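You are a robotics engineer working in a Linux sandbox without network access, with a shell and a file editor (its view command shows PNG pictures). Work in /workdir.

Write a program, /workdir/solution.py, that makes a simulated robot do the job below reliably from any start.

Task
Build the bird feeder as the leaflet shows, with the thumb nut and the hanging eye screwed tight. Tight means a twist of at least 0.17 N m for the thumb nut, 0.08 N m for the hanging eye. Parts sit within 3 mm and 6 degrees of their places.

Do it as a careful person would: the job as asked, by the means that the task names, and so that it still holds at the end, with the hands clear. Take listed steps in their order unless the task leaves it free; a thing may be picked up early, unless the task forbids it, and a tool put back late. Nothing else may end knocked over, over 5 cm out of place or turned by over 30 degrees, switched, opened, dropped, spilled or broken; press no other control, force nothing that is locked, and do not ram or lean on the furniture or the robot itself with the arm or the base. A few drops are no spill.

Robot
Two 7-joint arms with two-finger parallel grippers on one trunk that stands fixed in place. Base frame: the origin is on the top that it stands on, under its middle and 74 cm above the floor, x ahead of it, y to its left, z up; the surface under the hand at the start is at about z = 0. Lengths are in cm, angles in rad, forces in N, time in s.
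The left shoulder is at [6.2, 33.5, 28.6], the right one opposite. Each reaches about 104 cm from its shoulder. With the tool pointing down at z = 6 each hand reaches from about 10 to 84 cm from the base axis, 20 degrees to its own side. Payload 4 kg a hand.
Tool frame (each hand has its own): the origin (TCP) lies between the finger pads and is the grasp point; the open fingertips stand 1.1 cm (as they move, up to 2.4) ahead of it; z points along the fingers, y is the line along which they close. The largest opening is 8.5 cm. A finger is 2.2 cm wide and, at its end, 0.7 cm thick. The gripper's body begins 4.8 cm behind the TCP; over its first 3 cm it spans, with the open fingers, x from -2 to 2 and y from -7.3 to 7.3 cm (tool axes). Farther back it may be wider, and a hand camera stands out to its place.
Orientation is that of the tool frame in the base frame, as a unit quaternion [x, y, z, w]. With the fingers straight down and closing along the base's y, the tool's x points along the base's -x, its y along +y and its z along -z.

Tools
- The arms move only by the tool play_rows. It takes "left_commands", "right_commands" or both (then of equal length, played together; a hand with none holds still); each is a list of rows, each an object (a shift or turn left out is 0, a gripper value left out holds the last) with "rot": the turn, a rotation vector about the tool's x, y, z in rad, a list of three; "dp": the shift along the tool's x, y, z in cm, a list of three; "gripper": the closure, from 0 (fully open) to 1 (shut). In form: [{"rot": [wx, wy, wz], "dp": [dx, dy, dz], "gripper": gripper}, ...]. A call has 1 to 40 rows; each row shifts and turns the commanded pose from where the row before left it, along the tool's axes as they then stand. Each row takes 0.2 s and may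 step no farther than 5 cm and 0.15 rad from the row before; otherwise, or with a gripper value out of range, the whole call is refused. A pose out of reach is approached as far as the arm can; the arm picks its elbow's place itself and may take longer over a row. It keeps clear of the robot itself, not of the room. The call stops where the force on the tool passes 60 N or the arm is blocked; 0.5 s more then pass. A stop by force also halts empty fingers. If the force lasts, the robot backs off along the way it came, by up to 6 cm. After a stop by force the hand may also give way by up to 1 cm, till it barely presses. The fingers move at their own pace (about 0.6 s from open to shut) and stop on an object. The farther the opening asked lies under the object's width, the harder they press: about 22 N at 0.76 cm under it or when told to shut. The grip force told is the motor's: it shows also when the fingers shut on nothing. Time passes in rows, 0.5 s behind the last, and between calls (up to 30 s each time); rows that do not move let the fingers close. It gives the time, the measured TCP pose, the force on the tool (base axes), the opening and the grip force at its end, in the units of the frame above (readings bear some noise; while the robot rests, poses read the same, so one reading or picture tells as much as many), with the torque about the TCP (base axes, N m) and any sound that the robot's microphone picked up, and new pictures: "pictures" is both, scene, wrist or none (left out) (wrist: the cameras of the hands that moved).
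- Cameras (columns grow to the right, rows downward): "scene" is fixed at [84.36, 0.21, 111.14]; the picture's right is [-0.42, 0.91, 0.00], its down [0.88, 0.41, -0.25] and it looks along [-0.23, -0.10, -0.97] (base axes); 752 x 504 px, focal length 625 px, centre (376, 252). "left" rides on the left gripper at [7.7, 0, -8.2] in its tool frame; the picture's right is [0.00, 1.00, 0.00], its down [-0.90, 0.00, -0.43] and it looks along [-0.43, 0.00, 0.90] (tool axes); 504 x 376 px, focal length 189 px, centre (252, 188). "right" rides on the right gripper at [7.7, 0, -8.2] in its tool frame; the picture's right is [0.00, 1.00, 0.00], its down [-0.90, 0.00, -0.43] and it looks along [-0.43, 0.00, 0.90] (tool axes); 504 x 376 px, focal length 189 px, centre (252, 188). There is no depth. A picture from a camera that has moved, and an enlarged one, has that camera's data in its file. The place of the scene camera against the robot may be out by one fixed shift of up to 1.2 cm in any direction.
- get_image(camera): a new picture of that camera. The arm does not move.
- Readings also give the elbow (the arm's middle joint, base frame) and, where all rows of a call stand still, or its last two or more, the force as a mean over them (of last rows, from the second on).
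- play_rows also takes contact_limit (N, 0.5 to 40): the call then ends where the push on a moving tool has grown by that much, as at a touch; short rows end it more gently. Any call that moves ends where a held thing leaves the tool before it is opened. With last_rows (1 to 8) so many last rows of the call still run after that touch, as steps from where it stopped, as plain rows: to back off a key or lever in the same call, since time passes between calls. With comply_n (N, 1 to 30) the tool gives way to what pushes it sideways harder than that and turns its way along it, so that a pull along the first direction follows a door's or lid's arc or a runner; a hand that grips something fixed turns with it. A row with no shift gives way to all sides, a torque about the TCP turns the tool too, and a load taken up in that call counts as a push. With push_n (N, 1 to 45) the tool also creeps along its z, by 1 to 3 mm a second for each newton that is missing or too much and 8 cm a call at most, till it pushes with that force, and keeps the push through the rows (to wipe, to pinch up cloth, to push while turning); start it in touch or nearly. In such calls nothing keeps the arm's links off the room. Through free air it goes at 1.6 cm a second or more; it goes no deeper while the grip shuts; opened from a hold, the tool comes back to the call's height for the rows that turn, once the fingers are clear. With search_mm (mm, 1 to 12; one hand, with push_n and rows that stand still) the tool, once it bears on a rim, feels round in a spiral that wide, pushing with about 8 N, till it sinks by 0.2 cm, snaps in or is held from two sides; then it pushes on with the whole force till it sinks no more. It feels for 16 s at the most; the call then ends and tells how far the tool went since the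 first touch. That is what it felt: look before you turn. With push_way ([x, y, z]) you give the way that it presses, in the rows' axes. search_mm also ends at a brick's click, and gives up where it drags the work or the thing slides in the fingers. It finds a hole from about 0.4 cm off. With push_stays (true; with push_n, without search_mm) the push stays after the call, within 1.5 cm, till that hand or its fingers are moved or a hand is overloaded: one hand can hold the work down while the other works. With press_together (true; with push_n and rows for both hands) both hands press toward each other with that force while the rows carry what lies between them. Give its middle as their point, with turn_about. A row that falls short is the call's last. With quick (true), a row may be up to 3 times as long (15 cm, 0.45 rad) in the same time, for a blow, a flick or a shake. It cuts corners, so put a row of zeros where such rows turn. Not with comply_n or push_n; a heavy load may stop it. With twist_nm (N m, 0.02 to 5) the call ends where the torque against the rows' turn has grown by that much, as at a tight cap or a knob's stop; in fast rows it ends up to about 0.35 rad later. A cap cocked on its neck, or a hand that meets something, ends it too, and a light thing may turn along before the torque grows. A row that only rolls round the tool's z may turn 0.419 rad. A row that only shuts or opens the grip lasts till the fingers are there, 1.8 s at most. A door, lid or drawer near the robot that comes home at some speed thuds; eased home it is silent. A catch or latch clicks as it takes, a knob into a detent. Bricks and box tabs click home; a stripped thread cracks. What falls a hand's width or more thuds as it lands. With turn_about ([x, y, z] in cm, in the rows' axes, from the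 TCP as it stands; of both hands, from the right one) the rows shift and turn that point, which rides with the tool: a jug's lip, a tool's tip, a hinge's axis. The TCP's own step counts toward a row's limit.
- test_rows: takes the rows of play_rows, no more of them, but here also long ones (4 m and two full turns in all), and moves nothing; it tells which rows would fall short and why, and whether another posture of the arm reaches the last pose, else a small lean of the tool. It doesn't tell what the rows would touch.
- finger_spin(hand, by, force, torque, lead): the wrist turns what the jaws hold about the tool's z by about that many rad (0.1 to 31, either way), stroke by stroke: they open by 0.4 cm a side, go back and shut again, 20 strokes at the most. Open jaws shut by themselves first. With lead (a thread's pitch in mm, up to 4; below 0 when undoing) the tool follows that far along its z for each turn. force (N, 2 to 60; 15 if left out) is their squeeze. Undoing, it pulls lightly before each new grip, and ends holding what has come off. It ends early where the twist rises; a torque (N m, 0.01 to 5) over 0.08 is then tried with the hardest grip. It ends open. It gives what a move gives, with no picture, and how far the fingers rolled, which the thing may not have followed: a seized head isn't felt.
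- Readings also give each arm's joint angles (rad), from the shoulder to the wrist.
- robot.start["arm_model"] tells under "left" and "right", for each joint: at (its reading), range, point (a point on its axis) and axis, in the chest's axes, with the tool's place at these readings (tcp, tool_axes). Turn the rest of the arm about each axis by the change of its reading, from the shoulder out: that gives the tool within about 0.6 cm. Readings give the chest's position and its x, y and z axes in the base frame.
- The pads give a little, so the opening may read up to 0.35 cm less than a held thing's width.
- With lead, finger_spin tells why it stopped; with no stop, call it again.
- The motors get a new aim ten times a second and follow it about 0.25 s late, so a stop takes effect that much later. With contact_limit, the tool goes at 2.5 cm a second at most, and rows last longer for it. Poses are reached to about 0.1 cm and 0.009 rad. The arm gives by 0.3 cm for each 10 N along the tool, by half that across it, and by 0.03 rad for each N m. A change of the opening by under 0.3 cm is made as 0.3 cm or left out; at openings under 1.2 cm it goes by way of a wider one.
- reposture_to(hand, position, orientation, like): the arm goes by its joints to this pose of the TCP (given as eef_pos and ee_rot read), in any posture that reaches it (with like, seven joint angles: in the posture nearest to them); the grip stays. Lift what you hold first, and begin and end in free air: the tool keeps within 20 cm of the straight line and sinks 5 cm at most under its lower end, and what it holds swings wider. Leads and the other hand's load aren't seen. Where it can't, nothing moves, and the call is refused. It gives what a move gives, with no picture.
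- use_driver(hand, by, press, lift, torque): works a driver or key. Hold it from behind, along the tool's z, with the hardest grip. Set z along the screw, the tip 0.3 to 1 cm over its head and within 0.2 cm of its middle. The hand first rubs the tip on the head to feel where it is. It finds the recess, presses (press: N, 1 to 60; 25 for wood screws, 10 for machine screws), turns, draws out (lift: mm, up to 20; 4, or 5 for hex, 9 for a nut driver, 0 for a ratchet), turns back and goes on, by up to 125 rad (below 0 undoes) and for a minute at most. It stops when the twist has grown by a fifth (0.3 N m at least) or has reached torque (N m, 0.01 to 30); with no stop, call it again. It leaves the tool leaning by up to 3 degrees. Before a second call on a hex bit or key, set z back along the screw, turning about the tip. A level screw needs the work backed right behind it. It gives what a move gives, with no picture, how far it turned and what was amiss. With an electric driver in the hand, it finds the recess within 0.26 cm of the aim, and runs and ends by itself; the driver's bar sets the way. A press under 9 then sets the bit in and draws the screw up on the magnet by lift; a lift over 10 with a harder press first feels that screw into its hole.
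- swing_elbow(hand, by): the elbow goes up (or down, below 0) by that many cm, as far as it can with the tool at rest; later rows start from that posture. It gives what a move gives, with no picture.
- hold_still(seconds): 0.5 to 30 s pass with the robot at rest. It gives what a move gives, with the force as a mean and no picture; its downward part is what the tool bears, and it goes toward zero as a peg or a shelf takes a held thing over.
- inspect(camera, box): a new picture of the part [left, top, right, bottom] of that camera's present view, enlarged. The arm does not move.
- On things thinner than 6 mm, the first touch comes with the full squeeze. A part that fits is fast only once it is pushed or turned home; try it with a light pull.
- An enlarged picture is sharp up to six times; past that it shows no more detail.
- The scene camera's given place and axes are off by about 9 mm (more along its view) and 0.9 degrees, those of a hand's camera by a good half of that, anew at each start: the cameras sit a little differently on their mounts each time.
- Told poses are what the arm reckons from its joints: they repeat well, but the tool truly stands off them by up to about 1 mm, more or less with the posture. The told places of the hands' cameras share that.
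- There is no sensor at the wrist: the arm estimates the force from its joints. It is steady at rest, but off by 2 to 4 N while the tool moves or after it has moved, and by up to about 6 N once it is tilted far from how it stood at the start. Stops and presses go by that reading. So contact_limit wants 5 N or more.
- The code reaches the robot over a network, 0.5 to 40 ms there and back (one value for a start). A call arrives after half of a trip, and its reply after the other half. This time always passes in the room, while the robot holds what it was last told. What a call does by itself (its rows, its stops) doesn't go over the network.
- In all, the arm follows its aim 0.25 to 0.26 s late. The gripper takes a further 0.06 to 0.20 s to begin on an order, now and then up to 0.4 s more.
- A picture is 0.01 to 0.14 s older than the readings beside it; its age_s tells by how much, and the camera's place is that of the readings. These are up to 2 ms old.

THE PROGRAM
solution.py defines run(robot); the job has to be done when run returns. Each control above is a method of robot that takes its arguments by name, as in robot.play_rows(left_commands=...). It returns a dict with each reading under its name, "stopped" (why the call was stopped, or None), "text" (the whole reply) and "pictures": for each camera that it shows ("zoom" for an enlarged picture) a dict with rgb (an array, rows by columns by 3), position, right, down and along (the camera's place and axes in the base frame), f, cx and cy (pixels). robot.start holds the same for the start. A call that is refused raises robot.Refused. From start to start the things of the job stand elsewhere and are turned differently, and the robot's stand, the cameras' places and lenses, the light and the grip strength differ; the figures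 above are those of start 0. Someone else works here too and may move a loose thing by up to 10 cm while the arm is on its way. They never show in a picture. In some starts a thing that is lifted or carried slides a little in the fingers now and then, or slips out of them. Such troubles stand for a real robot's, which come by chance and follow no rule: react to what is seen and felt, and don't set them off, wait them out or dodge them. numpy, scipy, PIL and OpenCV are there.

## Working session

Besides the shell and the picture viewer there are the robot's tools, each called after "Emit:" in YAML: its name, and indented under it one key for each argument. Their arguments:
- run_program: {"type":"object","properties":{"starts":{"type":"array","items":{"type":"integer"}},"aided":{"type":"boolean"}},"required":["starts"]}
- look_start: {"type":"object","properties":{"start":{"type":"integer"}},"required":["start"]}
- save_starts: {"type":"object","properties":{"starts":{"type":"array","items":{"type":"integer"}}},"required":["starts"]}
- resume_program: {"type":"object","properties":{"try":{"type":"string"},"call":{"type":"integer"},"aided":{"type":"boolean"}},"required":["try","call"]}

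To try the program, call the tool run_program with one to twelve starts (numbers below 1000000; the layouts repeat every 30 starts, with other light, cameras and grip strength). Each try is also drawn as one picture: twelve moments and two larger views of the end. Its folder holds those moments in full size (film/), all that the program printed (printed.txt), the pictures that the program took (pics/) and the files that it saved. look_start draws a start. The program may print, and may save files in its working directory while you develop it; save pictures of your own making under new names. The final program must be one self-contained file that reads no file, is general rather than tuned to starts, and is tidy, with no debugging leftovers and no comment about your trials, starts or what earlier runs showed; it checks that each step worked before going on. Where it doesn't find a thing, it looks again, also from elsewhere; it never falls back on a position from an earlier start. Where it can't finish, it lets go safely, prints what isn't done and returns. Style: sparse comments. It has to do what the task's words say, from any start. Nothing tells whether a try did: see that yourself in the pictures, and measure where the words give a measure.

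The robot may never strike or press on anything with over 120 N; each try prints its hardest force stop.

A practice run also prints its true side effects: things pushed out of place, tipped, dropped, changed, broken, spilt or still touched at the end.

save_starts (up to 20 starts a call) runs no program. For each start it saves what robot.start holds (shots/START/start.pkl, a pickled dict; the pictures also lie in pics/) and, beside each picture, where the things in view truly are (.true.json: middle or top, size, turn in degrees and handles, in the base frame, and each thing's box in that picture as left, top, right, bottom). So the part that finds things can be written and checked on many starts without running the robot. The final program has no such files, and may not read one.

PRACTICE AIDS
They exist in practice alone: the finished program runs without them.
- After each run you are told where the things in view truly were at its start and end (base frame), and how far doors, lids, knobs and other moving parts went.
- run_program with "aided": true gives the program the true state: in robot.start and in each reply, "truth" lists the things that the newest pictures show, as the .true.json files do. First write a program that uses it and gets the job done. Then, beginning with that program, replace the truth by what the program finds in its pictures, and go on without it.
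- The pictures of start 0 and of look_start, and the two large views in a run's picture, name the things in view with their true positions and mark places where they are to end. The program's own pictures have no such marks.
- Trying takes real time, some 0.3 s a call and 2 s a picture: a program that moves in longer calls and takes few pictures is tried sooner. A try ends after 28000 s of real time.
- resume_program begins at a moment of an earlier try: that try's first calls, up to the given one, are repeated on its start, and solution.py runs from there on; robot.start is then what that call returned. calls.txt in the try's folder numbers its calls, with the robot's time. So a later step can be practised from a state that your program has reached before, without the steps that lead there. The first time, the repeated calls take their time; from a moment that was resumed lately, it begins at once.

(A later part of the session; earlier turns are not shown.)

```bash
cd /workdir/dev; cat e_move.py
```

```text
# ---------------------------------------------------------------- moving

OPEN = 8.5
HIGH = 40.0
ROW_STEP, ROW_SWING = 4.5, 0.14


class Blocked(Failed):
    """The arm did not get where it was sent."""


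@dataclass
class Leg:
    """A straight piece of a way: where it ends, the opening, the room to keep and what may be touched."""
    pose: Pose
    gap: float = OPEN
    room: float = 1.5
    load: np.ndarray = None
    spare: tuple = ()
    table: float = 0.4


class Arm:
    def __init__(self, rig, name):
        self.rig, self.name = rig, name
        self.chain = Chain(rig.state["arm_model"][name], np.array(rig.state["chest position"]))
        self.side = 1 if name == "left" else -1
        self.aim = self.pose
        self.held, self.hold, self.grip = None, None, None
        self.camera = HandCamera(self)
        self.skins = {}

    @property
    def other(self):
        return self.rig.arms["right" if self.name == "left" else "left"]

    def reading(self, key):
        return self.rig.state[f"{self.name}_{key}"]

    @property
    def pose(self):
        return Pose(self.reading("eef_pos"), Rotation.from_quat(self.reading("ee_rot")).as_matrix())

    @property
    def q(self):
        return np.array([self.reading("joint angles")])

    @property
    def gap(self):
        return self.reading("finger_gap")

    @property
    def load(self):
        return None if self.held is None else self.hold @ SKINS[self.held.kind]

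    def skin(self, gap):
        key = round(min(gap, OPEN) * 5)
        if key not in self.skins:
            pads, rest = hand_solids(key / 5)
            self.skins[key] = np.vstack([s.skin(0.6) for s in pads] + [s.skin(1.0 if s.radius < 5 else 1.5) for s in rest])
        return self.skins[key]

    def balls(self, q):
        """Centres and radii of balls that cover the links, from the elbow to the wrist first."""
        points, _, tcp, R = self.chain.forward(q)
        shoulder, elbow, wrist, flange = (points[:, j] for j in (1, 3, 5, 6))
        centres = [elbow + t * (wrist - elbow) for t in np.linspace(0, 1, 7)] + [(wrist + flange) / 2]
        centres += [shoulder + t * (elbow - shoulder) for t in np.linspace(0.3, 0.85, 5)]
        centres += [flange, tcp - 7 * R[:, :, 2], tcp]
        return np.stack(centres, 1), vec(8, 6, 5, 5, 5, 7, 8, 6, 6, 6, 6, 6, 7, 9.5, 10, 5)

    def obstacles(self, whole):
        """Balls to keep out of: round the column and the shoulder, or round the whole arm."""
        balls = [(vec(*self.chain.shoulder[:2], z), 5.7) for z in np.arange(0, 24, 2.5)]
        balls += [(self.chain.shoulder, 10.0), (self.chain.shoulder + 6 * UP, 9.0)]
        if whole:
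            centres, radii = self.balls(self.q)
            balls += zip(centres[0], radii + 2)
        return balls

    def tool_clear(self, poses, leg):
        """Whether the hand and its load keep their room at these poses."""
        skin = self.skin(leg.gap)
        hand = np.vstack([pose @ skin for pose in poses])
        if hand[:, 2].min() < leg.table:
            return False
        points = hand if leg.load is None else np.vstack([hand] + [pose @ leg.load for pose in poses])
        low, high = points.min(0), points.max(0)
        for thing in self.rig.things:
            room = leg.room + thing.doubt
            if thing is self.held or thing in leg.spare:
                continue
            if norm(thing.centre - np.clip(thing.centre, low, high)) < BOUNDS[thing.kind][1] + room:
                if thing.distance(points, room + 0.01).min() < room:
                    return False
        for centre, room in self.other.obstacles(not self.rig.planning) + self.obstacles(False):
            if norm(centre - np.clip(centre, low, high)) < room and np.linalg.norm(points - centre, axis=1).min() < room:
                return False
        return True

    def links_clear(self, track):
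        """For each track of joint angles, whether the links stay clear."""
        centres, radii = self.balls(track.reshape(-1, 7))
        centres, radii = centres[:, :13], radii[:13]
        points, room = centres.reshape(-1, 3), np.tile(radii, len(centres))
        good = points[:, 2] > room + 3
        for thing in self.rig.things:
            good &= thing.distance(points, 14) > room + 1.5 + thing.doubt
        others, sizes = map(np.array, zip(*self.other.obstacles(not self.rig.planning)))
        good &= (np.linalg.norm(points[:, None] - others, axis=2) - sizes).min(1) > room
        return good.reshape(len(track), -1).all(1) & (centres[:, 0, 2] > 36).reshape(len(track), -1).all(1)

    def way_clear(self, start, legs):
        for leg in legs:
            if not self.tool_clear(start.steps_to(leg.pose, max(1.0, 1.5 * leg.room), 0.15), leg):
                return False
            start = leg.pose
        return True

    def can_follow(self, q, start, legs):
        """The postures among q from which the arm can go the way, and the joints on it."""
        poses = []
        for leg in legs:
            poses += start.steps_to(leg.pose, ROW_STEP, ROW_SWING)
            start = leg.pose
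        track, good = self.chain.follow(q, poses)
        if good.any():
            good[good] = self.links_clear(track[good])
        return good, track

    def postures_for(self, legs):
        """The postures at the first leg's end from which the other legs can be gone, each with a cost."""
        q, swivels = self.chain.postures(legs[0].pose)
        if not len(q):
            return q, swivels
        good, track = self.can_follow(q, legs[0].pose, legs)
        return q[good], (np.abs(swivels) + self.strain(track))[good]

    def strain(self, track):
        """How near tracks come to a joint's end or to a stretched or twisted wrist."""
        tight = np.maximum(0, 0.35 - np.abs(track[:, :, 5]).min(1)) + np.maximum(0, 0.35 - self.chain.room(track).min(1))
        return 4 * tight + 1.5 * np.maximum(0, np.abs(track[:, :, 4]).max(1) - 1.8)

    def overhead(self, pose, height):
        """A pose at that height above the given one, drawn in to what the arm reaches."""
        p = vec(*pose.p[:2], max(height, pose.p[2]))
        line = p - self.chain.wrist * pose.R[:, 2] - self.chain.shoulder
        if p[2] - pose.p[2] > 0.1:
            span = norm(line[:2])
            wanted = np.clip(span, 0.9 * max(line[2], 30) - 4, math.sqrt(max(68 ** 2 - line[2] ** 2, 1)))
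            p[:2] += line[:2] / span * (wanted - span)
        return Pose(p, pose.R)

    def hub(self, place, yaw):
        """A pose high up, at an easy distance and with the fingers down, on the way to a place."""
        out = 40 * heading(self.side * np.clip(self.side * bearing(place - self.chain.shoulder), -0.8, 2.2))
        return Pose(vec(*self.chain.shoulder[:2], HIGH + 5) + out, tool_axes(yaw))

    def arc(self, a, b, roll):
        """Poses from a to b round the shoulder, with that roll about the vertical."""
        u, v = a.p - self.chain.shoulder, b.p - self.chain.shoulder
        sweep, rest = wrap(bearing(v) - bearing(u)), rotvec_of(a.R.T @ rot_z(-roll) @ b.R)
        for t in np.linspace(0, 1, 2 + int(max(abs(sweep) / 0.35, abs(roll) / 1.5)))[1:]:
            out = ((1 - t) * norm(u[:2]) + t * norm(v[:2])) * heading(bearing(u) + t * sweep)
            yield Pose(self.chain.shoulder + out + ((1 - t) * u[2] + t * v[2]) * UP, rot_z(t * roll) @ a.R @ turn(t * rest))

    def climbs(self, pose, q):
        """Ways from a pose up to a hub, grown by trial; each with the postures that arrive there."""
        random, tree = np.random.default_rng(0), [([Leg(pose)], q)]
        for attempt in range(150):
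            way, q = tree[-1 if attempt % 2 == 0 else random.integers(len(tree))]
            last, spread = way[-1].pose, min(attempt / 12, 1)
            hub = self.hub(last.p, last.yaw + spread * random.uniform(-1.5, 1.5))
            shift, swing, rise = spread * random.uniform(0, 1, 3)
            step = Pose(last.p + 8 * (1 - rise) * UP + 0.4 * shift * (hub.p - last.p) + spread * random.normal(0, 4, 3),
                        last.R @ turn(0.5 * swing * rotvec_of(last.R.T @ hub.R) + spread * random.normal(0, 0.12, 3)))
            if attempt > 60 and attempt % 3 == 0:
                hub = Pose(hub.p, step.R)
            for target in (step, hub):
                leg = Leg(target, self.gap, min(2.0, 0.3 + 0.08 * norm(way[-1].pose.p - pose.p)), self.load)
                good, track = self.can_follow(q, way[-1].pose, [leg])
                if not good.any() or not self.way_clear(way[-1].pose, [leg]):
                    break
                way, q = way + [leg], track[good, -1]
                if target is hub:
                    yield way, q
                else:
                    tree.append((way, q))

    def crossings(self, up, down):
        """Ways that go up one list of legs, across with any roll, and down the other."""
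        a, b = up[-1].pose, down[-1].pose
        back = [replace(leg, pose=before.pose) for leg, before in zip(down[:0:-1], down[-2::-1])]
        for roll in sorted(wrap(b.yaw - a.yaw) + vec(0, -2 * PI, 2 * PI), key=abs):
            if abs(roll) < 7.5:
                yield up[1:] + [Leg(pose, self.gap, 2.5, self.load) for pose in self.arc(a, b, roll)] + back, back

    def try_way(self, way, legs, strain=math.inf):
        """Goes a way if it is free and ends in a posture from which the legs can be gone."""
        good, track = self.can_follow(self.q, self.pose, way)
        if good[0]:
            good, track = self.can_follow(track[:, -1], legs[0].pose, legs)
        if not good[0] or self.strain(track)[0] > strain or not self.way_clear(self.pose, way):
            return False
        return self.accepts(way + legs[1:]) and self.go([leg.pose for leg in way])

    def travel(self, legs):
        """Goes to the first leg's end, in a posture from which the other legs can be gone."""
        start, goal = self.pose, legs[0].pose
        postures, costs = self.postures_for(legs)
        if not len(postures):
            raise Blocked("no posture reaches the place")
        if norm(goal.p - start.p) < 15 and self.try_way([Leg(goal, self.gap, min(legs[0].room, 0.8), self.load)], legs):
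            return
        for height in sorted({max(h, min(start.p[2], goal.p[2])) for h in (13, 22, 31, HIGH)}):
            up, down = ([Leg(pose), Leg(self.overhead(pose, height), self.gap, 0.5, self.load)] for pose in (start, goal))
            if any(self.try_way(way, legs, costs.min() + 0.6) for way, _ in self.crossings(up, down)):
                return
        up, _ = next(self.climbs(start, self.q), (None, None))
        downs = list(itertools.islice(self.climbs(goal, postures[np.argsort(costs)]), 4)) if up else []
        if any(self.try_way(way, legs) for down, _ in downs for way, _ in self.crossings(up, down)):
            return
        for down, above in downs:
            back = next(self.crossings(up, down))[1]
            for q in above[self.can_follow(above, down[-1].pose, back + legs[1:])[0]][:3]:
                if len(up) > 1:
                    self.go([leg.pose for leg in up[1:]])
                    up = up[-1:]
                if self.change_posture(q, down[-1].pose) and self.try_way(back, legs):
                    return
        raise Blocked("no free way to the place")

    def change_posture(self, q, pose):
        """Goes by the joints, which heeds no loose things: from hub to hub only."""
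        try:
            self.rig.call("reposture_to", hand=self.name, position=pose.p.tolist(),
                          orientation=Rotation.from_matrix(pose.R).as_quat().tolist(), like=q.tolist())
        except self.rig.robot.Refused:
            return False
        self.aim = pose
        return norm(self.pose.p - pose.p) < 1

    def rows(self, poses, step=ROW_STEP, swing=ROW_SWING):
        """Rows go on from the commanded pose, which is kept in aim."""
        if self.aim.apart(self.pose, 25) > 0.6:
            self.aim = self.pose
        rows, last = [], self.aim
        for goal in poses:
            if rows and last.apart(goal) < 1e-3:
                continue
            for pose in last.steps_to(goal, step, swing):
                rows.append({"dp": last.local(pose.p).tolist(), "rot": rotvec_of(last.R.T @ pose.R).tolist()})
                last = pose
        return rows

    def accepts(self, legs):
        """Whether the robot itself sees no trouble on a way."""
        rows = self.rows([leg.pose for leg in legs], 30, 0.6)
        try:
            return "fall short" not in self.rig.robot.test_rows(**{f"{self.name}_commands": rows})["text"]
        except self.rig.robot.Refused:
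            return True

    def play(self, rows, **options):
        for k in range(0, len(rows), 40):
            reply = self.rig.call("play_rows", **{f"{self.name}_commands": rows[k:k + 40]}, **options)
            if reply["stopped"]:
                break
        return reply

    def go(self, poses, step=ROW_STEP, swing=ROW_SWING, strict=True, rest=0, **options):
        rows, start, goal = self.rows(poses, step, swing), self.aim, poses[-1]
        stopped = self.play(rows + [{}] * rest, **options)["stopped"]
        self.aim = self.pose if stopped else goal
        if stopped and "row's line" in stopped and len(poses) == 1:
            self.aim = min(start.steps_to(goal, 0.02, 0.002), key=self.pose.apart)
        if strict and (stopped or self.pose.apart(goal) > 1.0):
            raise Blocked(f"the {self.name} arm fell short by {self.pose.apart(goal):.1f} cm ({stopped})")
        return not stopped

    def go_exactly(self, goal):
        """In free air, to within the arm's finest step."""
        for _ in range(3):
            self.go([goal], rest=2)
            off, turned = self.pose.p - goal.p, rotvec_of(self.pose.R @ goal.R.T)
            if np.abs(off).max() < 0.075 and norm(turned) < 0.009:
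                break
            self.aim = Pose(goal.p + off * (np.abs(off) > 0.05), self.pose.R if norm(turned) >= 0.009 else goal.R)

    def set_gap(self, gap):
        return self.play([{"gripper": float(np.clip(1 - gap / 8.53, 0, 1))}])

    def park(self):
        for angle, height in itertools.product((1.1, 0.8, 1.4, 0.5), (HIGH + 2,)):
            place = vec(*self.chain.shoulder[:2], height) + 36 * heading(self.side * angle)
            if norm(self.pose.p - place) < 3:
                return
            yaw = self.pose.yaw + self.side * angle - bearing(self.pose.p - self.chain.shoulder)
            for more in (0, 0.8, -0.8):
                try:
                    return self.travel([Leg(Pose(place, tool_axes(yaw + more)), self.gap, 2.5, self.load)])
                except Blocked:
                    continue


class Rig:
    """The robot and what is known of the table."""

    def __init__(self, robot):
        self.robot, self.state = robot, dict(robot.start)
        self.things = [Thing("trunk", Pose())]
        self.ground = []
        self.planning, self.active = False, None
        self.arms = {name: Arm(self, name) for name in HANDS}

    def call(self, control, **arguments):
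        reply = getattr(self.robot, control)(**arguments)
        self.state.update(reply)
        return reply

    @contextlib.contextmanager
    def supposing(self, thing=None, pose=None):
        """Plans as if the idle arm were parked, and a thing stood at a pose."""
        planning, real = self.planning, thing and (thing.pose, thing.doubt)
        self.planning = True
        if thing:
            thing.pose, thing.doubt = pose, 0.0
        try:
            yield
        finally:
            self.planning = planning
            if thing:
                thing.pose, thing.doubt = real

    def of_kind(self, kind):
        return [thing for thing in self.things if thing.kind == kind]

    @property
    def base(self):
        return self.of_kind("base")[0]
```

```bash
cd /workdir/dev; cat f_see.py g_look.py
```

```text
# ---------------------------------------------------------------- fitting shapes to pictures

class View:
    """A picture with its camera; error corrects the camera's told place, white is the table's colour in it."""

    def __init__(self, picture, error=None, white=(190, 180, 165), hand=None):
        self.rgb = np.asarray(picture["rgb"])
        axes = np.column_stack([picture["right"], picture["down"], picture["along"]])
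        self.told = Pose(picture["position"], Rotation.from_matrix(axes).as_matrix())
        self.frame = self.told @ (error or Pose())
        self.f, self.middle = float(picture["f"]), vec(picture["cx"], picture["cy"]) - 0.5
        self.size = vec(*self.rgb.shape[1::-1])
        self.white, self.hand, self.tints = np.array(white, np.float32), hand, {}
        self.smooth = cv2.GaussianBlur(self.rgb.astype(np.float32), (0, 0), 0.8)

    def tint(self, name):
        """How well each pixel has a colour, from 0 to 1."""
        if name not in self.tints:
            r, g, b = np.moveaxis(np.log((self.smooth + 4) / (self.white + 4)), 2, 0)
            hue, reach, least = TINTS[name]
            off = np.abs(wrap(np.arctan2(b - g, r - g) / DEG - hue, 360))
            fitting = np.clip(2.5 - 2 * off / reach, 0, 1) * np.clip(np.hypot(r - g, b - g) / least - 0.5, 0, 1)
            self.tints[name] = fitting.astype(np.float32)
        return self.tints[name]

    def project(self, points):
        c = self.frame.local(points)
        return self.f * c[..., :2] / np.maximum(c[..., 2:], 1e-3) + self.middle

    def rays(self, pixels):
        flat = (np.asarray(pixels, float) - self.middle) / self.f
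        return np.concatenate([flat, np.ones_like(flat[..., :1])], -1) @ self.frame.R.T

    def on_level(self, pixels, z):
        rays = self.rays(pixels)
        return self.frame.p + rays * (z - self.frame.p[2]) / np.minimum(rays[..., 2:], -1e-3)

    def scale(self, point):
        """Pixels to the centimetre at a point."""
        return self.f / max(self.frame.local(point)[2], 1.0)

    def shows(self, points, border=2):
        pixels = self.project(points)
        return (pixels > border).all(-1) & (pixels < self.size - 1 - border).all(-1) & (self.frame.local(points)[..., 2] > 1)

    def sample(self, image, pixels):
        pixels = np.asarray(pixels, np.float32)
        return cv2.remap(image, pixels[..., 0], pixels[..., 1], cv2.INTER_LINEAR, borderMode=cv2.BORDER_REPLICATE)

    def unhidden(self, points, things):
        """Which points have a free line to the camera."""
        to_eye = self.frame.p - points
        length = np.linalg.norm(to_eye, axis=1)
        free, gone, live = np.ones(len(points), bool), np.full(len(points), 0.08), np.arange(len(points))
        things = [thing for thing in things if thing.kind != "tube"]
        while len(live):
            here = points[live] + to_eye[live] * (gone[live] / length[live])[:, None]
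            within = 1.5 + gone[live].min() / 4
            distance = np.min([np.full(len(live), within)] + [thing.distance(here, within) for thing in things], 0)
            if self.hand:
                distance = np.minimum(distance, distance_to(self.hand[1], self.hand[0].local(here), within + 0.1) - 0.06)
            free[live[distance < -0.015]] = False
            gone[live] += np.maximum(distance, 0.07 + 0.05 * gone[live])
            live = live[free[live] & (gone[live] < length[live] - 2)]
        return free

    def edge_profiles(self, pixels, normals, reach, kind, painted):
        """The slope of colour along each outward normal, from -reach to reach, and how like the thing's edge it is."""
        steps = np.arange(-reach - 0.5, reach + 1)[None, :, None] * normals[:, None]
        along = normals[:, None, ::-1] * vec(1, -1)
        colours = sum(self.sample(self.smooth, pixels[:, None] + steps + k * along) for k in (-2.0, 0.0, 2.0)) / 3
        slope = np.linalg.norm(np.diff(colours, axis=1), axis=2)
        clear = slope / (slope + 0.3 * np.sqrt(20 + colours.mean(2)[:, 1:] + colours.mean(2)[:, :-1]))
        if kind not in ("tube", "eye"):
            tint = self.sample(self.tint(TINT_OF[kind]), pixels[:, None] + steps[:, 1:] - 3 * normals[:, None])
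            clear *= 1 - 0.65 * painted[:, None] * (1 - tint)
        return slope, clear


def seen_edges(view, thing, others, count):
    """Edge points of a thing that a view shows, in the thing's frame, their directions, and which are painted."""
    eye, spacing = thing.pose.local(view.frame.p), max(4 / view.scale(thing.centre), 0.06)
    found = [solid.edges(eye, spacing) for solid in SOLIDS[thing.kind]]
    points, ways, outs = (np.concatenate(part) for part in zip(*found))
    painted = np.repeat([solid.painted for solid in SOLIDS[thing.kind]], [len(edges[0]) for edges in found])
    ways *= np.where((np.cross(ways, points - eye) * outs).sum(1, keepdims=True) < 0, -1, 1)
    keep = np.flatnonzero(view.shows(thing.pose @ points, 4))
    keep = keep[np.linspace(0, len(keep) - 1, min(len(keep), 2 * count)).astype(int)]
    keep = keep[view.unhidden(thing.pose @ points[keep], [thing] + others)]
    return points[keep], ways[keep], painted[keep]


def edge_motion(view, points, ways, centre):
    """Pixels and normals of edge points, and their motion across the edge with a shift and a turn about centre."""
    pixels = view.project(points)
    along = unit(view.project(points + 0.01 * ways) - pixels)
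    normals = along[:, ::-1] * vec(1, -1)
    c = view.frame.local(points)
    slope = view.f / c[:, 2:] * np.column_stack([normals, -(normals * c[:, :2]).sum(1) / c[:, 2]]) @ view.frame.R.T
    return pixels, normals, np.hstack([slope, np.cross(points - centre, slope)])


def strongest_edges(view, pixels, normals, width, kind, painted):
    """The offset of the likeliest edge from each pixel, and how clear it is (0 to 1)."""
    reach = math.ceil(2.5 * width) + 1
    slope, clear = view.edge_profiles(pixels, normals, reach, kind, painted)
    offsets = np.arange(-reach + 1, reach)
    left, middle, right = slope[:, :-2], slope[:, 1:-1], slope[:, 2:]
    clear = clear[:, 1:-1] * (middle >= left) * (middle > right)
    best = np.argmax(clear ** 2 * np.exp(-0.5 * (offsets / width) ** 2), 1)
    rows = np.arange(len(best))
    a, b, c = left[rows, best], middle[rows, best], right[rows, best]
    return offsets[best] + np.clip(0.5 * (a - c) / np.minimum(a - 2 * b + c, -1e-6), -0.5, 0.5), clear[rows, best]


@dataclass
class Fit:
    pose: Pose
    support: float = 0.0
    count: int = 0
    centre: np.ndarray = None
    information: np.ndarray = field(default_factory=lambda: np.zeros((6, 6)))


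def fit_shape(views, kind, pose, spread, axes=np.eye(3), others=(), centre=None, search=True, count=350):
    """Fits a thing to the edges in pictures. spread: its doubt in shift and turn along axes, about centre."""
    centre = pose @ BOUNDS[kind][0] if centre is None else centre
    basis = np.kron(np.eye(2), axes) * spread
    others = [thing for thing in others if thing.kind != "trunk"]
    x = np.zeros(6)

    def posed(x):
        twist = basis @ x
        return pose.turned(twist[3:], centre).shifted(twist[:3])

    def in_views(x, edges):
        now, pivot = posed(x), centre + (basis @ x)[:3]
        for view, (points, ways, painted) in zip(views, edges):
            if len(points):
                pixels, normals, motion = edge_motion(view, now @ points, ways @ now.R.T, pivot)
                yield view, pixels, normals, painted, motion @ basis

    random = np.random.default_rng(0)
    for size in (1.0, 0.3) if search else ():
        edges = [seen_edges(view, Thing(kind, posed(x)), others, count // 2) for view in views]
        profiles = []
        for view, pixels, normals, painted, motion in in_views(x, edges):
            typical = np.median(np.linalg.norm(motion, axis=1)) * size
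            reach = int(np.clip(3.5 * typical, 5, 120))
            clear = view.edge_profiles(pixels, normals, reach, kind, painted)[1]
            profiles.append((clear.astype(np.float32), motion, reach, typical))
        if not profiles:
            return Fit(pose)
        mean, scatter = np.zeros(6), np.eye(6) * size ** 2
        for blur in (0.14, 0.1, 0.07, 0.04):
            trials = np.vstack([mean, random.multivariate_normal(mean, scatter * 1.5, 1500)])
            score = -0.002 * ((x + trials) ** 2).sum(1)
            for clear, motion, reach, typical in profiles:
                soft = cv2.dilate(clear, np.ones((1, 1 + 2 * int(blur * typical)), np.uint8))
                soft = cv2.GaussianBlur(soft, (0, 1), max(0.6, blur * typical / 2))
                index = np.clip(np.rint(trials @ motion.T).astype(int) + reach, 0, 2 * reach)
                score += soft[np.arange(len(soft)), index].sum(1) / sum(len(p[0]) for p in profiles)
            elite = trials[np.argsort(-score)[:25]]
            mean, scatter = elite[:3].mean(0), np.cov(elite.T) + np.eye(6) * (blur * size / 3) ** 2
        x = x + mean
    for width, fresh in ((4, True), (2.5, False), (1.5, True), (1.2, False)):
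        if fresh:
            edges = [seen_edges(view, Thing(kind, posed(x)), others, count) for view in views]
        found = [(*strongest_edges(view, pixels, normals, width, kind, painted), motion)
                 for view, pixels, normals, painted, motion in in_views(x, edges)]
        if not found:
            return Fit(pose)
        offsets, clear, motion = (np.concatenate(part) for part in zip(*found))
        step = np.zeros(6)
        for _ in range(6):
            weight = 0.3 * clear ** 2 / (1 + ((offsets - motion @ step) / (0.6 * width)) ** 2) ** 2
            normal = motion.T @ (motion * weight[:, None])
            step = np.linalg.solve(normal + np.eye(6), motion.T @ (weight * offsets) - x)
        x = x + step
    support = np.mean(np.clip(clear / 0.55, 0, 1) ** 2 * (np.abs(offsets - motion @ step) < 1.3))
    back = np.linalg.inv(basis)
    return Fit(posed(x), float(support), len(offsets), centre + (basis @ x)[:3], back.T @ normal @ back)


def lens_error_from(sightings, pose):
    """The camera's offset on its mount that makes the fits of one fixed thing agree. sightings: (told camera, fit)."""
    arm_noise = np.diag([0.04] * 3 + [0.0008] * 3) ** 2
    terms = []
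    for told, used, fit in sightings:
        lever = np.eye(6)
        lever[:3, 3:] = np.cross(fit.centre - told.p, np.eye(3))
        doubt = np.linalg.inv(fit.information + 1e-6 * np.eye(6)) + lever @ arm_noise @ lever.T
        terms.append((told, used.inverse(), fit, np.linalg.inv(np.linalg.cholesky(doubt))))

    def unpack(x):
        return Pose(x[:3], turn(x[3:6])), Pose(pose.p + x[6:9], turn(x[9:]) @ pose.R)

    def misfit(x):
        error, true = unpack(x)
        out = [x[:3] / 0.5, x[3:6] / 0.012, [true.p[2] / 0.1], true.R[:2, 2] / 0.002]
        for told, back, fit, weights in terms:
            moved = told @ error @ back
            seen = moved @ fit.pose
            pivot = fit.pose.local(fit.centre)
            out.append(weights @ np.concatenate([seen @ pivot - true @ pivot, rotvec_of(seen.R @ true.R.T)]))
        return np.concatenate(out)

    result = least_squares(misfit, np.zeros(12), loss="soft_l1", f_scale=2.0, x_scale=([0.1] * 3 + [0.002] * 3) * 2)
    return *unpack(result.x), float(np.sqrt(np.mean(result.fun ** 2)))


# ---------------------------------------------------------------- looking with a hand

def zoom_box(view, points, margin):
    """The part of a picture that holds the points."""
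    pixels = np.clip(view.project(points), 0, view.size)
    pad = margin * view.scale(points.mean(0))
    low, high = pixels.min(0) - pad, pixels.max(0) + pad
    half = view.size * np.clip(((high - low) / view.size).max(), 1 / 6, 1) / 2
    middle = np.clip((low + high) / 2, half, view.size - half)
    return [int(round(v)) for v in (*(middle - half), *(middle + half))]


def table_colour(view):
    """The commonest pale colour in a picture."""
    colours = view.smooth[::4, ::4].reshape(-1, 3) + 4
    hues = np.log(colours[:, [0, 2]] / colours[:, 1:2])
    pale = (colours[:, 1] > 0.8 * np.percentile(colours[:, 1], 85)) & (colours.max(1) < 256) & (np.abs(hues) < 0.4).all(1)
    colours, hues = colours[pale], hues[pale]
    if len(colours) < 50:
        return view.white
    counts = np.histogram2d(*hues.T, bins=80, range=[(-0.4, 0.4)] * 2)[0]
    peak = (np.array(np.unravel_index(cv2.GaussianBlur(counts, (0, 0), 1).argmax(), counts.shape)) + 0.5) / 100 - 0.4
    return np.median(colours[np.linalg.norm(hues - peak, axis=1) < 0.025], 0) - 4


class HandCamera:
    def __init__(self, arm):
        self.arm = arm
        self.wide = View(arm.rig.state["pictures"][arm.name])
        self.mount = arm.pose.inverse() @ self.wide.told
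        self.error, self.white, self.calibrated = Pose(), table_colour(self.wide), False

    def seen_from(self, tool):
        self.wide.frame = tool @ self.mount @ self.error
        return self.wide

    def view(self, points=None, margin=0.4):
        """A new picture, enlarged round the points if there are any."""
        arm = self.arm
        if points is None:
            picture = arm.rig.call("get_image", camera=arm.name)["pictures"][arm.name]
        else:
            box = zoom_box(self.seen_from(arm.pose), points, margin)
            picture = arm.rig.call("inspect", camera=arm.name, box=box)["pictures"]["zoom"]
        pads, rest = hand_solids(arm.gap)
        if arm.held:
            arm.held.pose = arm.pose @ arm.hold
        return View(picture, self.error, self.white, (arm.pose, pads + rest[:7]))

    def close_up(self, kind, pose, margin):
        """The nut is enlarged less, so that its knurl passes for a smooth rim."""
        return self.view(pose @ SKINS[kind], max(margin, 3.0) if kind == "nut" else margin)

    def beside(self, thing):
        return [other for other in self.arm.rig.things if other is not thing and norm(other.centre - thing.centre) < 40]

    def fit_standing(self, thing, doubt, views=None, sink=0.08):
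        """Fits a thing that rests on a level surface."""
        views = views or [self.close_up(thing.kind, thing.pose, 0.4 + 2 * doubt)]
        lean = 0.003 if thing.pose.tilt < 0.1 else 0.03
        spin = 1e-4 if thing.kind in ROUND and thing.pose.tilt < 0.1 else min(0.25, 0.01 + doubt / BOUNDS[thing.kind][1] / 1.5)
        return fit_shape(views, thing.kind, thing.pose, [doubt, doubt, sink, lean, lean, spin], others=self.beside(thing))

    def fit_held(self, view=None):
        """Fits the thing between the fingers, as near as may be to where it sat before."""
        arm, others = self.arm, self.beside(self.arm.held)
        view = view or self.close_up(arm.held.kind, arm.pose @ arm.hold, 0.9)

        def fit(doubt):
            spread = doubt * vec(0.25, 0.06, 0.25, 0.015, 0.08, 0.02)
            return fit_shape([view], arm.held.kind, arm.pose @ arm.hold, spread, arm.pose.R, others, arm.pose @ vec(0, 0, 1.2), doubt > 0.5)

        best = fit(0.1)
        sight = unit(best.pose.p - view.frame.p)
        for doubt in (1.0, 2.5):
            if best.support < 0.75:
                loose = fit(doubt)
                if loose.support > best.support + 0.08 + 0.3 * min(abs((loose.pose.p - best.pose.p) @ sight), 0.5):
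                    best = loose
        return best

    def calibrate(self, thing):
        """Finds how the camera sits on its mount, from views of one thing all round."""
        arm = self.arm
        top = (thing.pose @ SKINS[thing.kind])[:, 2].max()
        spot = vec(*thing.centre[:2], max(top + 5, 13))
        sightings, seen = [], Thing(thing.kind, thing.pose)

        def sight():
            doubt = 0.7 if sightings else 0.7 + thing.doubt
            views = [self.view(seen.pose @ SKINS[seen.kind], 2.5 * doubt)]
            if seen.kind == "base":
                views.insert(0, self.view(seen.pose @ DISH, 2.5 * doubt))
            fit = fit_shape(views, seen.kind, seen.pose, [doubt, doubt, 0.5, 0.012, 0.012, 0.05], others=self.beside(thing))
            if fit.support > 0.45:
                sightings.append((views[0].told, views[0].frame, fit))
                if len(sightings) > 1:
                    self.error, seen.pose, misfit = lens_error_from(sightings, seen.pose)
                    return misfit
                seen.pose = fit.pose
            return math.inf

        rolls = [[Leg(Pose(spot, tool_axes(arm.pose.yaw + start + way * k)), arm.gap) for k in (0, 2, 4)]
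                 for start in (0, 0.8, -0.8, 1.6, -1.6, 2.4, -2.4, PI) for way in (1, -1)]
        rolls = [legs for legs in rolls if len(arm.postures_for(legs)[0]) and arm.way_clear(legs[0].pose, legs)]
        if not rolls:
            raise Blocked(f"the {arm.name} hand cannot look down on the {thing.kind}")
        arm.travel(rolls[0])
        self.white = table_colour(self.view())
        for leg in rolls[0]:
            arm.go([leg.pose])
            misfit = sight()
        for back in (0, 1.2, 2.4):
            yaw = rolls[0][-1].pose.yaw - back * np.sign(wrap(rolls[0][1].pose.yaw - rolls[0][0].pose.yaw))
            leg = Leg(Pose(spot + (2 * UP if top > 10 else -3 * UP) + 2 * heading(yaw), tool_axes(yaw, 30 * DEG)), arm.gap)
            if len(sightings) < 5 and arm.can_follow(arm.q, arm.pose, [leg])[0][0] and arm.way_clear(arm.pose, [leg]):
                arm.go([leg.pose])
                misfit = sight()
        if len(sightings) < 3 or misfit > 1.5:
            self.error = Pose()
            raise Failed(f"the views of the {thing.kind} do not agree")
        thing.pose, thing.doubt, self.calibrated = standing(thing, seen.pose), 0.0, True
        return misfit


def standing(thing, pose):
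    """A fitted pose, set level at the thing's height if it stands upright."""
    if thing.pose.tilt > 0.1:
        return pose
    return Pose(vec(*pose.p[:2], thing.pose.p[2]), rot_z(thing.pose.yaw if thing.kind in ROUND else pose.yaw))


def port_yaw(view, ring):
    """The turn of a ring that puts its brass ports where the picture shows them, and how clearly."""
    angles = np.arange(0, 360, 2) * DEG
    rim = np.arange(12) * PI / 6
    around = angles[:, None] + 0.5 / 2.95 * np.cos(rim)
    points = ring.pose @ np.stack([2.97 * np.cos(around), 2.97 * np.sin(around), 1.6 + 0.5 * np.sin(rim) + 0 * around], -1)
    facing = ((points - ring.centre) * unit(view.frame.p - points)).sum(-1) > 0.8
    r, g, b = np.moveaxis(view.sample(view.smooth, view.project(points)), -1, 0)
    brass = np.clip((r - b) / (r + g + b + 20) * 5 - 0.2, 0, 1) * (r > 0.95 * g) * facing * view.shows(points)
    score = brass.mean(1).reshape(4, -1).sum(0)
    mean = np.sum(score ** 4 * np.exp(4j * angles[:45]))
    return np.angle(mean) / 4, score.max()
```

```bash
cd /workdir/dev; cat h_plan.py k_work.py
```

```text
# ---------------------------------------------------------------- choosing grips

RISE = 7.0


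@dataclass(eq=False)
class Grip:
    """A way to hold a thing: the tool's pose in the thing's frame."""
    tool: Pose
    width: float
    cost: float
    final: bool


def grips(height, width, depth, leans, final=(), spins=(0,), across=0.0, cost=0.0):
    """Grips that pinch a thing's axis at a height, that deep between the fingertips; leans and spins in degrees."""
    found = []
    for rank, lean in enumerate(leans):
        for spin in spins:
            R = tool_axes(spin * DEG, lean * DEG)
            tool = Pose(height * UP - R @ vec(across, 0, fingertip(width) - depth), R)
            found.append(Grip(tool, width, cost + 0.25 * rank, lean in final))
    return found


GRIPS = {
    "perch": grips(4.0, 5.0, 1.2, (22, 32, 14, 42, 0, -20, -40), (22, 32, 14, 42), (90,))
    + grips(4.0, 1.2, 0.9, (0, 25, -25, 45, -45), cost=1.0)
    + grips(4.0, 5.0, 0.38, (41, 33), (41, 33), (90,), across=-0.75, cost=1.0)
    + grips(4.0, 5.0, 0.38, (-46, -54), spins=(90,), across=0.75, cost=1.0)
    + grips(4.0, 5.0, 0.45, (-86, 86), spins=(90,), cost=1.0),
    "cone": grips(2.9, 1.8, 0.9, (36, 43, 0, 20, -20, -40), (36, 43)),
    "ring": grips(3.35, 5.9, 1.1, (36, 41), (36, 41), (0, 15, 30, 45, 60, 75)) + grips(2.0, 5.9, 1.2, (0, 20, -20, -40), cost=1.0),
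    "tube": grips(3.8, 5.0, 1.3, (36, 43, 0, 20, -20, -40), (36, 43)),
    "roof": grips(3.8, 2.36, 1.0, (0,), (0,)) + grips(4.2, 2.36, 0.85, (15, -15, 30, -30), (15, -15), cost=0.5),
    "nut": grips(1.0, 2.5, 0.7, (0,), (0,)) + grips(1.4, 2.5, 0.65, (20, -20, 40, -40), cost=0.5),
    "eye": grips(2.56, 0.56, 0.9, (0,), (0,)) + grips(2.9, 0.56, 0.8, (25, -25, 45, -45), cost=0.5)
    + grips(2.56, 2.7, 0.38, (-68, -71), spins=(90,), across=0.72)
    + grips(2.56, 2.7, 0.38, (42,), spins=(90,), across=-0.72, cost=0.5)
    + grips(0.5, 2.0, 0.8, (108, 88, 128), spins=(90,), cost=0.5),
}


def symmetries(kind, lying=False):
    """The turns of a thing that leave it the same."""
    count = 2 if lying or kind in ("perch", "eye") else 4 if kind == "ring" else 24
    return [Pose(R=rot_z(2 * PI * k / count)) for k in range(count)]


@dataclass
class Visit:
    """A way down to where a thing is taken or left. place: the thing's pose there."""
    arm: Arm
    thing: Thing
    legs: list
    place: Pose
    cost: float
    grip: Grip = None
    seat: Seat = None

    @property
    def tool(self):
        return self.legs[1].pose


def ease(arm, tool):
    """A rough cost of a pose for an arm; infinite where it is plainly out of reach."""
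    line = tool.p - arm.chain.wrist * tool.R[:, 2] - arm.chain.shoulder
    span = norm(line)
    if tool.R[2, 2] > -0.3 or abs(tool.R[2, 1]) > 0.3 or not 26 < span < arm.chain.upper + arm.chain.fore - 0.8:
        return math.inf
    return ((span - 52) / 20) ** 2 + 0.1 * abs(wrap(tool.yaw - arm.pose.yaw)) + 2 * max(0, unit(line) @ tool.R[:, 2] - 0.2)


def good_visits(visits, enough):
    """The first few visits that can be made, the likeliest first."""
    for visit in sorted((v for v in visits if v.cost < math.inf), key=lambda v: v.cost):
        arm, legs = visit.arm, visit.legs
        if enough and arm.tool_clear([visit.tool], legs[1]) and len(arm.chain.postures(visit.tool)[0]):
            costs = arm.postures_for(legs)[1]
            if len(costs) and arm.way_clear(legs[0].pose, legs):
                visit.cost += costs.min() + (0 if arm.tool_clear([visit.tool], replace(legs[1], room=1.0)) else 0.6)
                enough -= 1
                yield visit


def best_visit(visits, enough):
    return min(good_visits(visits, enough), key=lambda visit: visit.cost, default=None)


@functools.cache
def can_stand(grip):
    """Whether a thing in this grip can be stood upright on the table."""
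    pads, rest = hand_solids(grip.width)
    return grip.tool.R[2, 2] < -0.3 and min((grip.tool @ solid.skin(3.0))[:, 2].min() for solid in pads + rest) > 0.1


def on_rod(rig, place):
    return norm((place.p - rig.base.pose.p)[:2]) < 2


def visit_to_take(arm, thing, grip, enough=3):
    rise = max(RISE, ROD_TOP + 2 - thing.pose.p[2]) if on_rod(arm.rig, thing.pose) else RISE
    visits = []
    for symmetry in symmetries(thing.kind, thing.pose.tilt > 0.5):
        tool = thing.pose @ symmetry @ grip.tool
        for margin, extra in ((1.0, 0.0), (0.5, 1.0)):
            gap = min(grip.width + 2 * margin, OPEN)
            legs = [Leg(tool.shifted(rise * UP), gap, 1.0), Leg(tool, gap, 0.3, spare=(thing,), table=0.06),
                    Leg(tool, grip.width, 0.1, spare=(thing,), table=0.06)]
            visits.append(Visit(arm, thing, legs, thing.pose, grip.cost + extra + ease(arm, tool), grip))
    return best_visit(visits, enough)


def visit_to_seat(arm, thing, hold, width, seats, enough=3):
    base, visits = arm.rig.base, []
    for seat in seats:
        for symmetry in symmetries("nut" if seat.kind == "eye" else seat.kind):
            place = base.pose @ seat.pose @ symmetry
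            tool = place @ hold.inverse()
            rise = RISE if seat.kind == "perch" else ROD_TOP + RISE - place.p[2]
            legs = [Leg(tool.shifted(rise * UP), width, 1.0, hold @ SKINS[seat.kind], (thing,)),
                    Leg(tool, width + 1.0, 0.2, spare=(thing,)),
                    Leg(tool @ Pose((0, 0, -6)), width + 1.0, 0.2, spare=(thing,))]
            visits.append(Visit(arm, thing, legs, place, (ease(arm, tool) + ease(arm, legs[0].pose)) / 2, seat=seat))
    return best_visit(visits, enough)


def visits_to_lay(arm, thing, hold, width, places):
    for place in places:
        tool = place @ hold.inverse()
        legs = [Leg(tool.shifted(RISE * UP), width, 1.0, hold @ SKINS[thing.kind], (thing,)),
                Leg(tool, min(width + 2.0, OPEN), 1.0, spare=(thing,), table=-0.15)]
        yield Visit(arm, thing, legs, place, ease(arm, tool))


def free_spots(rig, thing):
    """Open places on the table, with the room round each."""
    hull = cv2.convexHull(np.array(rig.ground, np.float32))
    spots = [vec(x, y, 1) for x in np.arange(-20, 100, 3.0) for y in np.arange(-90, 90, 3.0)
             if cv2.pointPolygonTest(hull, (x, y), True) > 1.5]
    spots = np.array(spots).reshape(-1, 3)
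    room = np.min([other.distance(spots, 20) - other.doubt for other in rig.things if other is not thing], 0)
    room -= np.linalg.norm(SKINS[thing.kind][:, :2], axis=1).max()
    return [(spot * vec(1, 1, 0), min(r, 9.0)) for spot, r in zip(spots, room) if r > 2.5]


def lying_at(thing, spot, yaw):
    """The pose of a thing that lies as it does now, but elsewhere."""
    R = rot_z(yaw) @ thing.pose.R
    p = spot - R @ BOUNDS[thing.kind][0]
    return Pose(vec(*p[:2], -(SKINS[thing.kind] @ R.T)[:, 2].min()), R)


class Planner:
    """Finds which hand takes which thing for a step, and where the thing is set down between."""

    def __init__(self, rig, seats):
        self.rig, self.seats, self.kind = rig, seats, seats[0].kind
        self.endings = {}

    def ending(self, arm, grip, thing):
        """The cost of seating the thing from a grip, or None."""
        if (arm, grip) not in self.endings:
            visit = grip.final and visit_to_seat(arm, thing, grip.tool.inverse(), grip.width, self.seats, 2)
            self.endings[arm, grip] = visit.cost if visit else None
        return self.endings[arm, grip]

    def direct(self, thing, enough=3):
        """Takings from which the thing goes straight to its seat."""
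        found = []
        for arm in self.rig.arms.values():
            fitting = (grip for grip in GRIPS[self.kind] if self.ending(arm, grip, thing) is not None)
            visits = filter(None, (visit_to_take(arm, thing, grip, enough) for grip in fitting))
            for visit in itertools.islice(visits, enough):
                visit.cost += self.endings[arm, visit.grip]
                found.append(visit)
        return found

    def takings(self, thing, upright_only=False):
        grips = [grip for grip in GRIPS[self.kind] if not upright_only or can_stand(grip)]
        visits = (visit_to_take(arm, thing, grip, 1) for arm in self.rig.arms.values() for grip in grips)
        return sorted(filter(None, visits), key=lambda visit: visit.cost)

    def relay(self, arm, thing, hold, grip):
        """A visit that sets a thing down where it is a step nearer to its seat."""
        finishers = [a for a in self.rig.arms.values() if any(self.ending(a, g, thing) is not None for g in GRIPS[self.kind])]
        upright = can_stand(grip)
        if not finishers or (not upright and thing.pose.tilt < 0.5):
            return None

        def remoteness(spot, a):
            return ((norm((spot - a.chain.shoulder)[:2]) - 47) / 16) ** 2

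        spots = sorted(free_spots(self.rig, thing),
                       key=lambda s: remoteness(s[0], arm) + min(remoteness(s[0], a) for a in finishers) - s[1] / 2.5)
        tried = []
        for spot, _ in spots:
            if len(tried) == 10:
                break
            if any(norm(spot - other) < 7 for other in tried):
                continue
            tried.append(spot)
            places = [Pose(spot, rot_z(yaw)) if upright else lying_at(thing, spot, yaw) for yaw in np.arange(18) * PI / 9]
            for visit in good_visits(visits_to_lay(arm, thing, hold, grip.width, places), 6):
                with self.rig.supposing(thing, visit.place):
                    if self.direct(thing, 1) or (not upright and self.takings(thing, True)):
                        return visit
        return None

    def choose(self, things):
        """The best visit to take one of the things."""
        def cost(visit):
            return visit.cost + (visit.arm is not self.rig.active)

        with self.rig.supposing():
            visits = [min(found, key=cost) for found in map(self.direct, things) if found]
            if visits:
                return max(visits, key=lambda visit: visit.cost - 2 * (visit.arm is not self.rig.active))
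            visits = [visit for thing in things for visit in self.takings(thing)]
            for visit in sorted(visits, key=lambda v: cost(v) + 10 * (not can_stand(v.grip)))[:8]:
                if self.relay(visit.arm, visit.thing, visit.grip.tool.inverse(), visit.grip):
                    return visit
        raise Failed(f"no way to take the {self.kind} is free")


# ---------------------------------------------------------------- handling

class Moved(Failed):
    """A thing is not where the plan had it."""


def check_grip(arm):
    if abs(arm.gap - arm.grip.width) > 0.45:
        raise Failed(f"the {arm.held.kind} is not in the fingers")


def measure_hold(arm, view=None):
    """Looks how the thing sits in the fingers."""
    check_grip(arm)
    fit = arm.camera.fit_held(view)
    hold = arm.pose.inverse() @ fit.pose
    LOG('hold', round(fit.support, 2), np.round(hold.p - arm.hold.p, 2), np.round(rotvec_of(hold.R @ arm.hold.R.T) / DEG, 1))
    if fit.support < 0.4:
        raise Failed(f"the {arm.held.kind} is not seen in the fingers")
    arm.hold, arm.held.pose = hold, fit.pose


def sight_loose(arm, thing, doubt):
    """Looks at a thing that is about to be taken and puts its pose right."""
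    view = arm.camera.close_up(thing.kind, thing.pose, 0.4 + 2 * doubt)
    fit = arm.camera.fit_standing(thing, doubt, [view])
    LOG('loose', thing.kind, round(fit.support, 2), np.round(fit.pose.p - thing.pose.p, 2))
    if fit.support < 0.45:
        arm.rig.things.remove(thing)
        raise Moved(f"the {thing.kind} is not where it was")
    pose = standing(thing, fit.pose)
    if thing.kind == "ring":
        yaw, clear = port_yaw(view, Thing("ring", fit.pose))
        LOG('port', round(yaw / DEG, 1), round(clear, 2))
        pose = pose @ Pose(R=rot_z(yaw if clear > 0.3 else 0))
    thing.pose, thing.doubt = pose, 0.0


def take(visit):
    arm, thing = visit.arm, visit.thing
    tool = visit.place.inverse() @ visit.tool
    arm.travel(visit.legs)
    arm.set_gap(visit.legs[0].gap)
    sight_loose(arm, thing, 0.25 + thing.doubt)
    down = replace(visit.legs[1], pose=thing.pose @ tool, room=0.2)
    above = down.pose.shifted(visit.legs[0].pose.p - visit.tool.p)
    if thing.pose.apart(visit.place, 6) > 1.5 or not arm.way_clear(above, [down]):
        raise Moved(f"the {thing.kind} stands otherwise than planned")
    arm.go([above, down.pose.shifted(UP * 5)])
    try:
        arm.go([down.pose], contact_limit=10)
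        sight_loose(arm, thing, 0.12)
        if down.pose.apart(thing.pose @ tool, 3) > 0.5:
            raise Moved(f"the {thing.kind} has shifted")
    except Failed:
        arm.go([above], step=2, strict=False)
        raise
    arm.set_gap(0)
    hold = arm.pose.inverse() @ thing.pose
    arm.held, arm.grip, arm.hold = thing, visit.grip, hold.shifted(vec(0, tool.inverse().p[1] - hold.p[1], 0))
    check_grip(arm)
    fit = arm.camera.fit_standing(thing, 0.1)
    if fit.support > 0.5:
        arm.hold = arm.pose.inverse() @ fit.pose
    LOG('closed', arm.gap, round(fit.support, 2), np.round(arm.hold.p - hold.p, 2))
    arm.go([above], step=1.5)
    measure_hold(arm)


def let_go(arm, gap):
    arm.held.pose = arm.pose @ arm.hold
    arm.held = None
    arm.set_gap(arm.grip.width + 0.3)
    arm.set_gap(gap)


def lay(visit):
    arm, thing = visit.arm, visit.thing
    arm.travel(visit.legs)
    measure_hold(arm)
    tool = visit.place @ arm.hold.inverse()
    arm.go([tool.shifted(0.8 * UP)], step=2)
    arm.go([tool.shifted(-0.05 * UP)], step=0.2, strict=False, contact_limit=7)
    let_go(arm, visit.legs[1].gap)
    thing.pose, thing.doubt = visit.place, 0.1
    arm.go([tool.shifted(RISE * UP)], step=1.5)


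def lower(arm, place, step=0.2, limit=7):
    """Lowers the held thing towards a place till it bears; tells how much of the way is left."""
    arm.go([place.shifted(-0.15 * UP) @ arm.hold.inverse()], step=step, strict=False, contact_limit=limit)
    LOG('lower', np.round((arm.pose @ arm.hold).p - place.p, 2), forces(arm))
    return (arm.pose @ arm.hold).p[2] - place.p[2]


def enter(arm, place, across):
    """Sinks the held thing into a place; where it bears on the rim, tries again a little to either side."""
    across = unit(across * vec(1, 1, 0))
    for k, side in [(0, 0), (1, 0), (-1, 0), (2, 0), (-2, 0), (0, 1), (0, -1), (3, 0), (-3, 0)]:
        aim = place.shifted(0.1 * (k * across + side * np.cross(UP, across)))
        if k or side:
            arm.go([arm.aim.shifted(0.4 * UP)])
            arm.go_exactly(aim.shifted((left + 0.3) * UP) @ arm.hold.inverse())
        left = lower(arm, aim)
        if left < 0.25:
            return
    raise Failed(f"the {arm.held.kind} does not go in")


def line_up(visit):
    """Brings the held thing just over its socket or the rod's tip; gives its place as this arm sees it."""
    arm, base, seat = visit.arm, visit.arm.rig.base, visit.seat
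    mouth = seat.pose.p + seat.depth * UP if seat.kind == "perch" else ROD_TOP * UP
    relative = base.pose.inverse() @ visit.place
    around = base.pose @ (mouth + np.array([[1, 1, 0.5], [-1, -1, -1.5], [1, -1, 0], [-1, 1, 0]]))

    def sight_base():
        fit = fit_shape(views, "base", base.pose, [0.2, 0.2, 0.08, 0.002, 0.002, 0.012], others=arm.camera.beside(base),
                        centre=base.pose @ mouth)
        LOG('base', round(fit.support, 2), np.round(fit.pose @ mouth - base.pose @ mouth, 3), np.round(fit.pose.R[:2, 2], 4))
        if fit.support < 0.4:
            raise Moved("the base is not where it was")
        return Pose(fit.pose @ mouth - rot_z(fit.pose.yaw) @ mouth, rot_z(fit.pose.yaw))

    def over(height):
        return (seen @ relative).shifted((mouth[2] - relative.p[2] + height) * UP) @ arm.hold.inverse()

    arm.travel(visit.legs)
    if seat.kind == "roof":
        arm.go([arm.aim @ Pose((-8, 0, 0))], rest=2)
    views = [arm.camera.view(base.pose @ DISH), arm.camera.view(around)]
    seen = sight_base()
    if seat.kind == "roof":
        arm.go([over(RISE)])
    arm.go([over(1.5)], rest=2)
    measure_hold(arm)
    if seat.kind != "roof":
        views.append(arm.camera.view(around))
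        seen = sight_base()
    base.pose = standing(base, seen)
    arm.go_exactly(over(0.4))
    return seen @ relative


def seat_part(visit):
    arm, thing, seat = visit.arm, visit.thing, visit.seat
    place = line_up(visit)
    if seat.kind in ("cone", "roof"):
        enter(arm, Pose(vec(*place.p[:2], ROD_TOP - 1.5), place.R), arm.pose.R[:, 0])
    if seat.kind != "perch" and lower(arm, place.shifted((seat.depth + 0.8) * UP), 0.5, 10) > 0.3:
        raise Failed(f"the {thing.kind} catches on the way down")
    under = [t for t in arm.rig.things if t.fitted and t.kind in ("ring", "tube")]
    if under and seat.kind != "roof":
        under = max(under, key=lambda t: t.pose.p[2])
        fit = arm.camera.fit_standing(under, 0.1)
        LOG('under', round(fit.support, 2), np.round(fit.pose.p - under.pose.p, 2), np.round(fit.pose.p - place.p, 2))
        measure_hold(arm)
    enter(arm, place, arm.pose.R[:, 0])
    measure_hold(arm)
    let_go(arm, visit.legs[1].gap)
    arm.go([arm.aim @ Pose((0, 0, -6))], step=2)
    thing.pose = place
    fit = arm.camera.fit_standing(thing, 0.15, sink=0.3)
    LOG('after', round(fit.support, 2), np.round(fit.pose.p - place.p, 2), 't', arm.rig.state['time'])
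    thing.fitted = True
```

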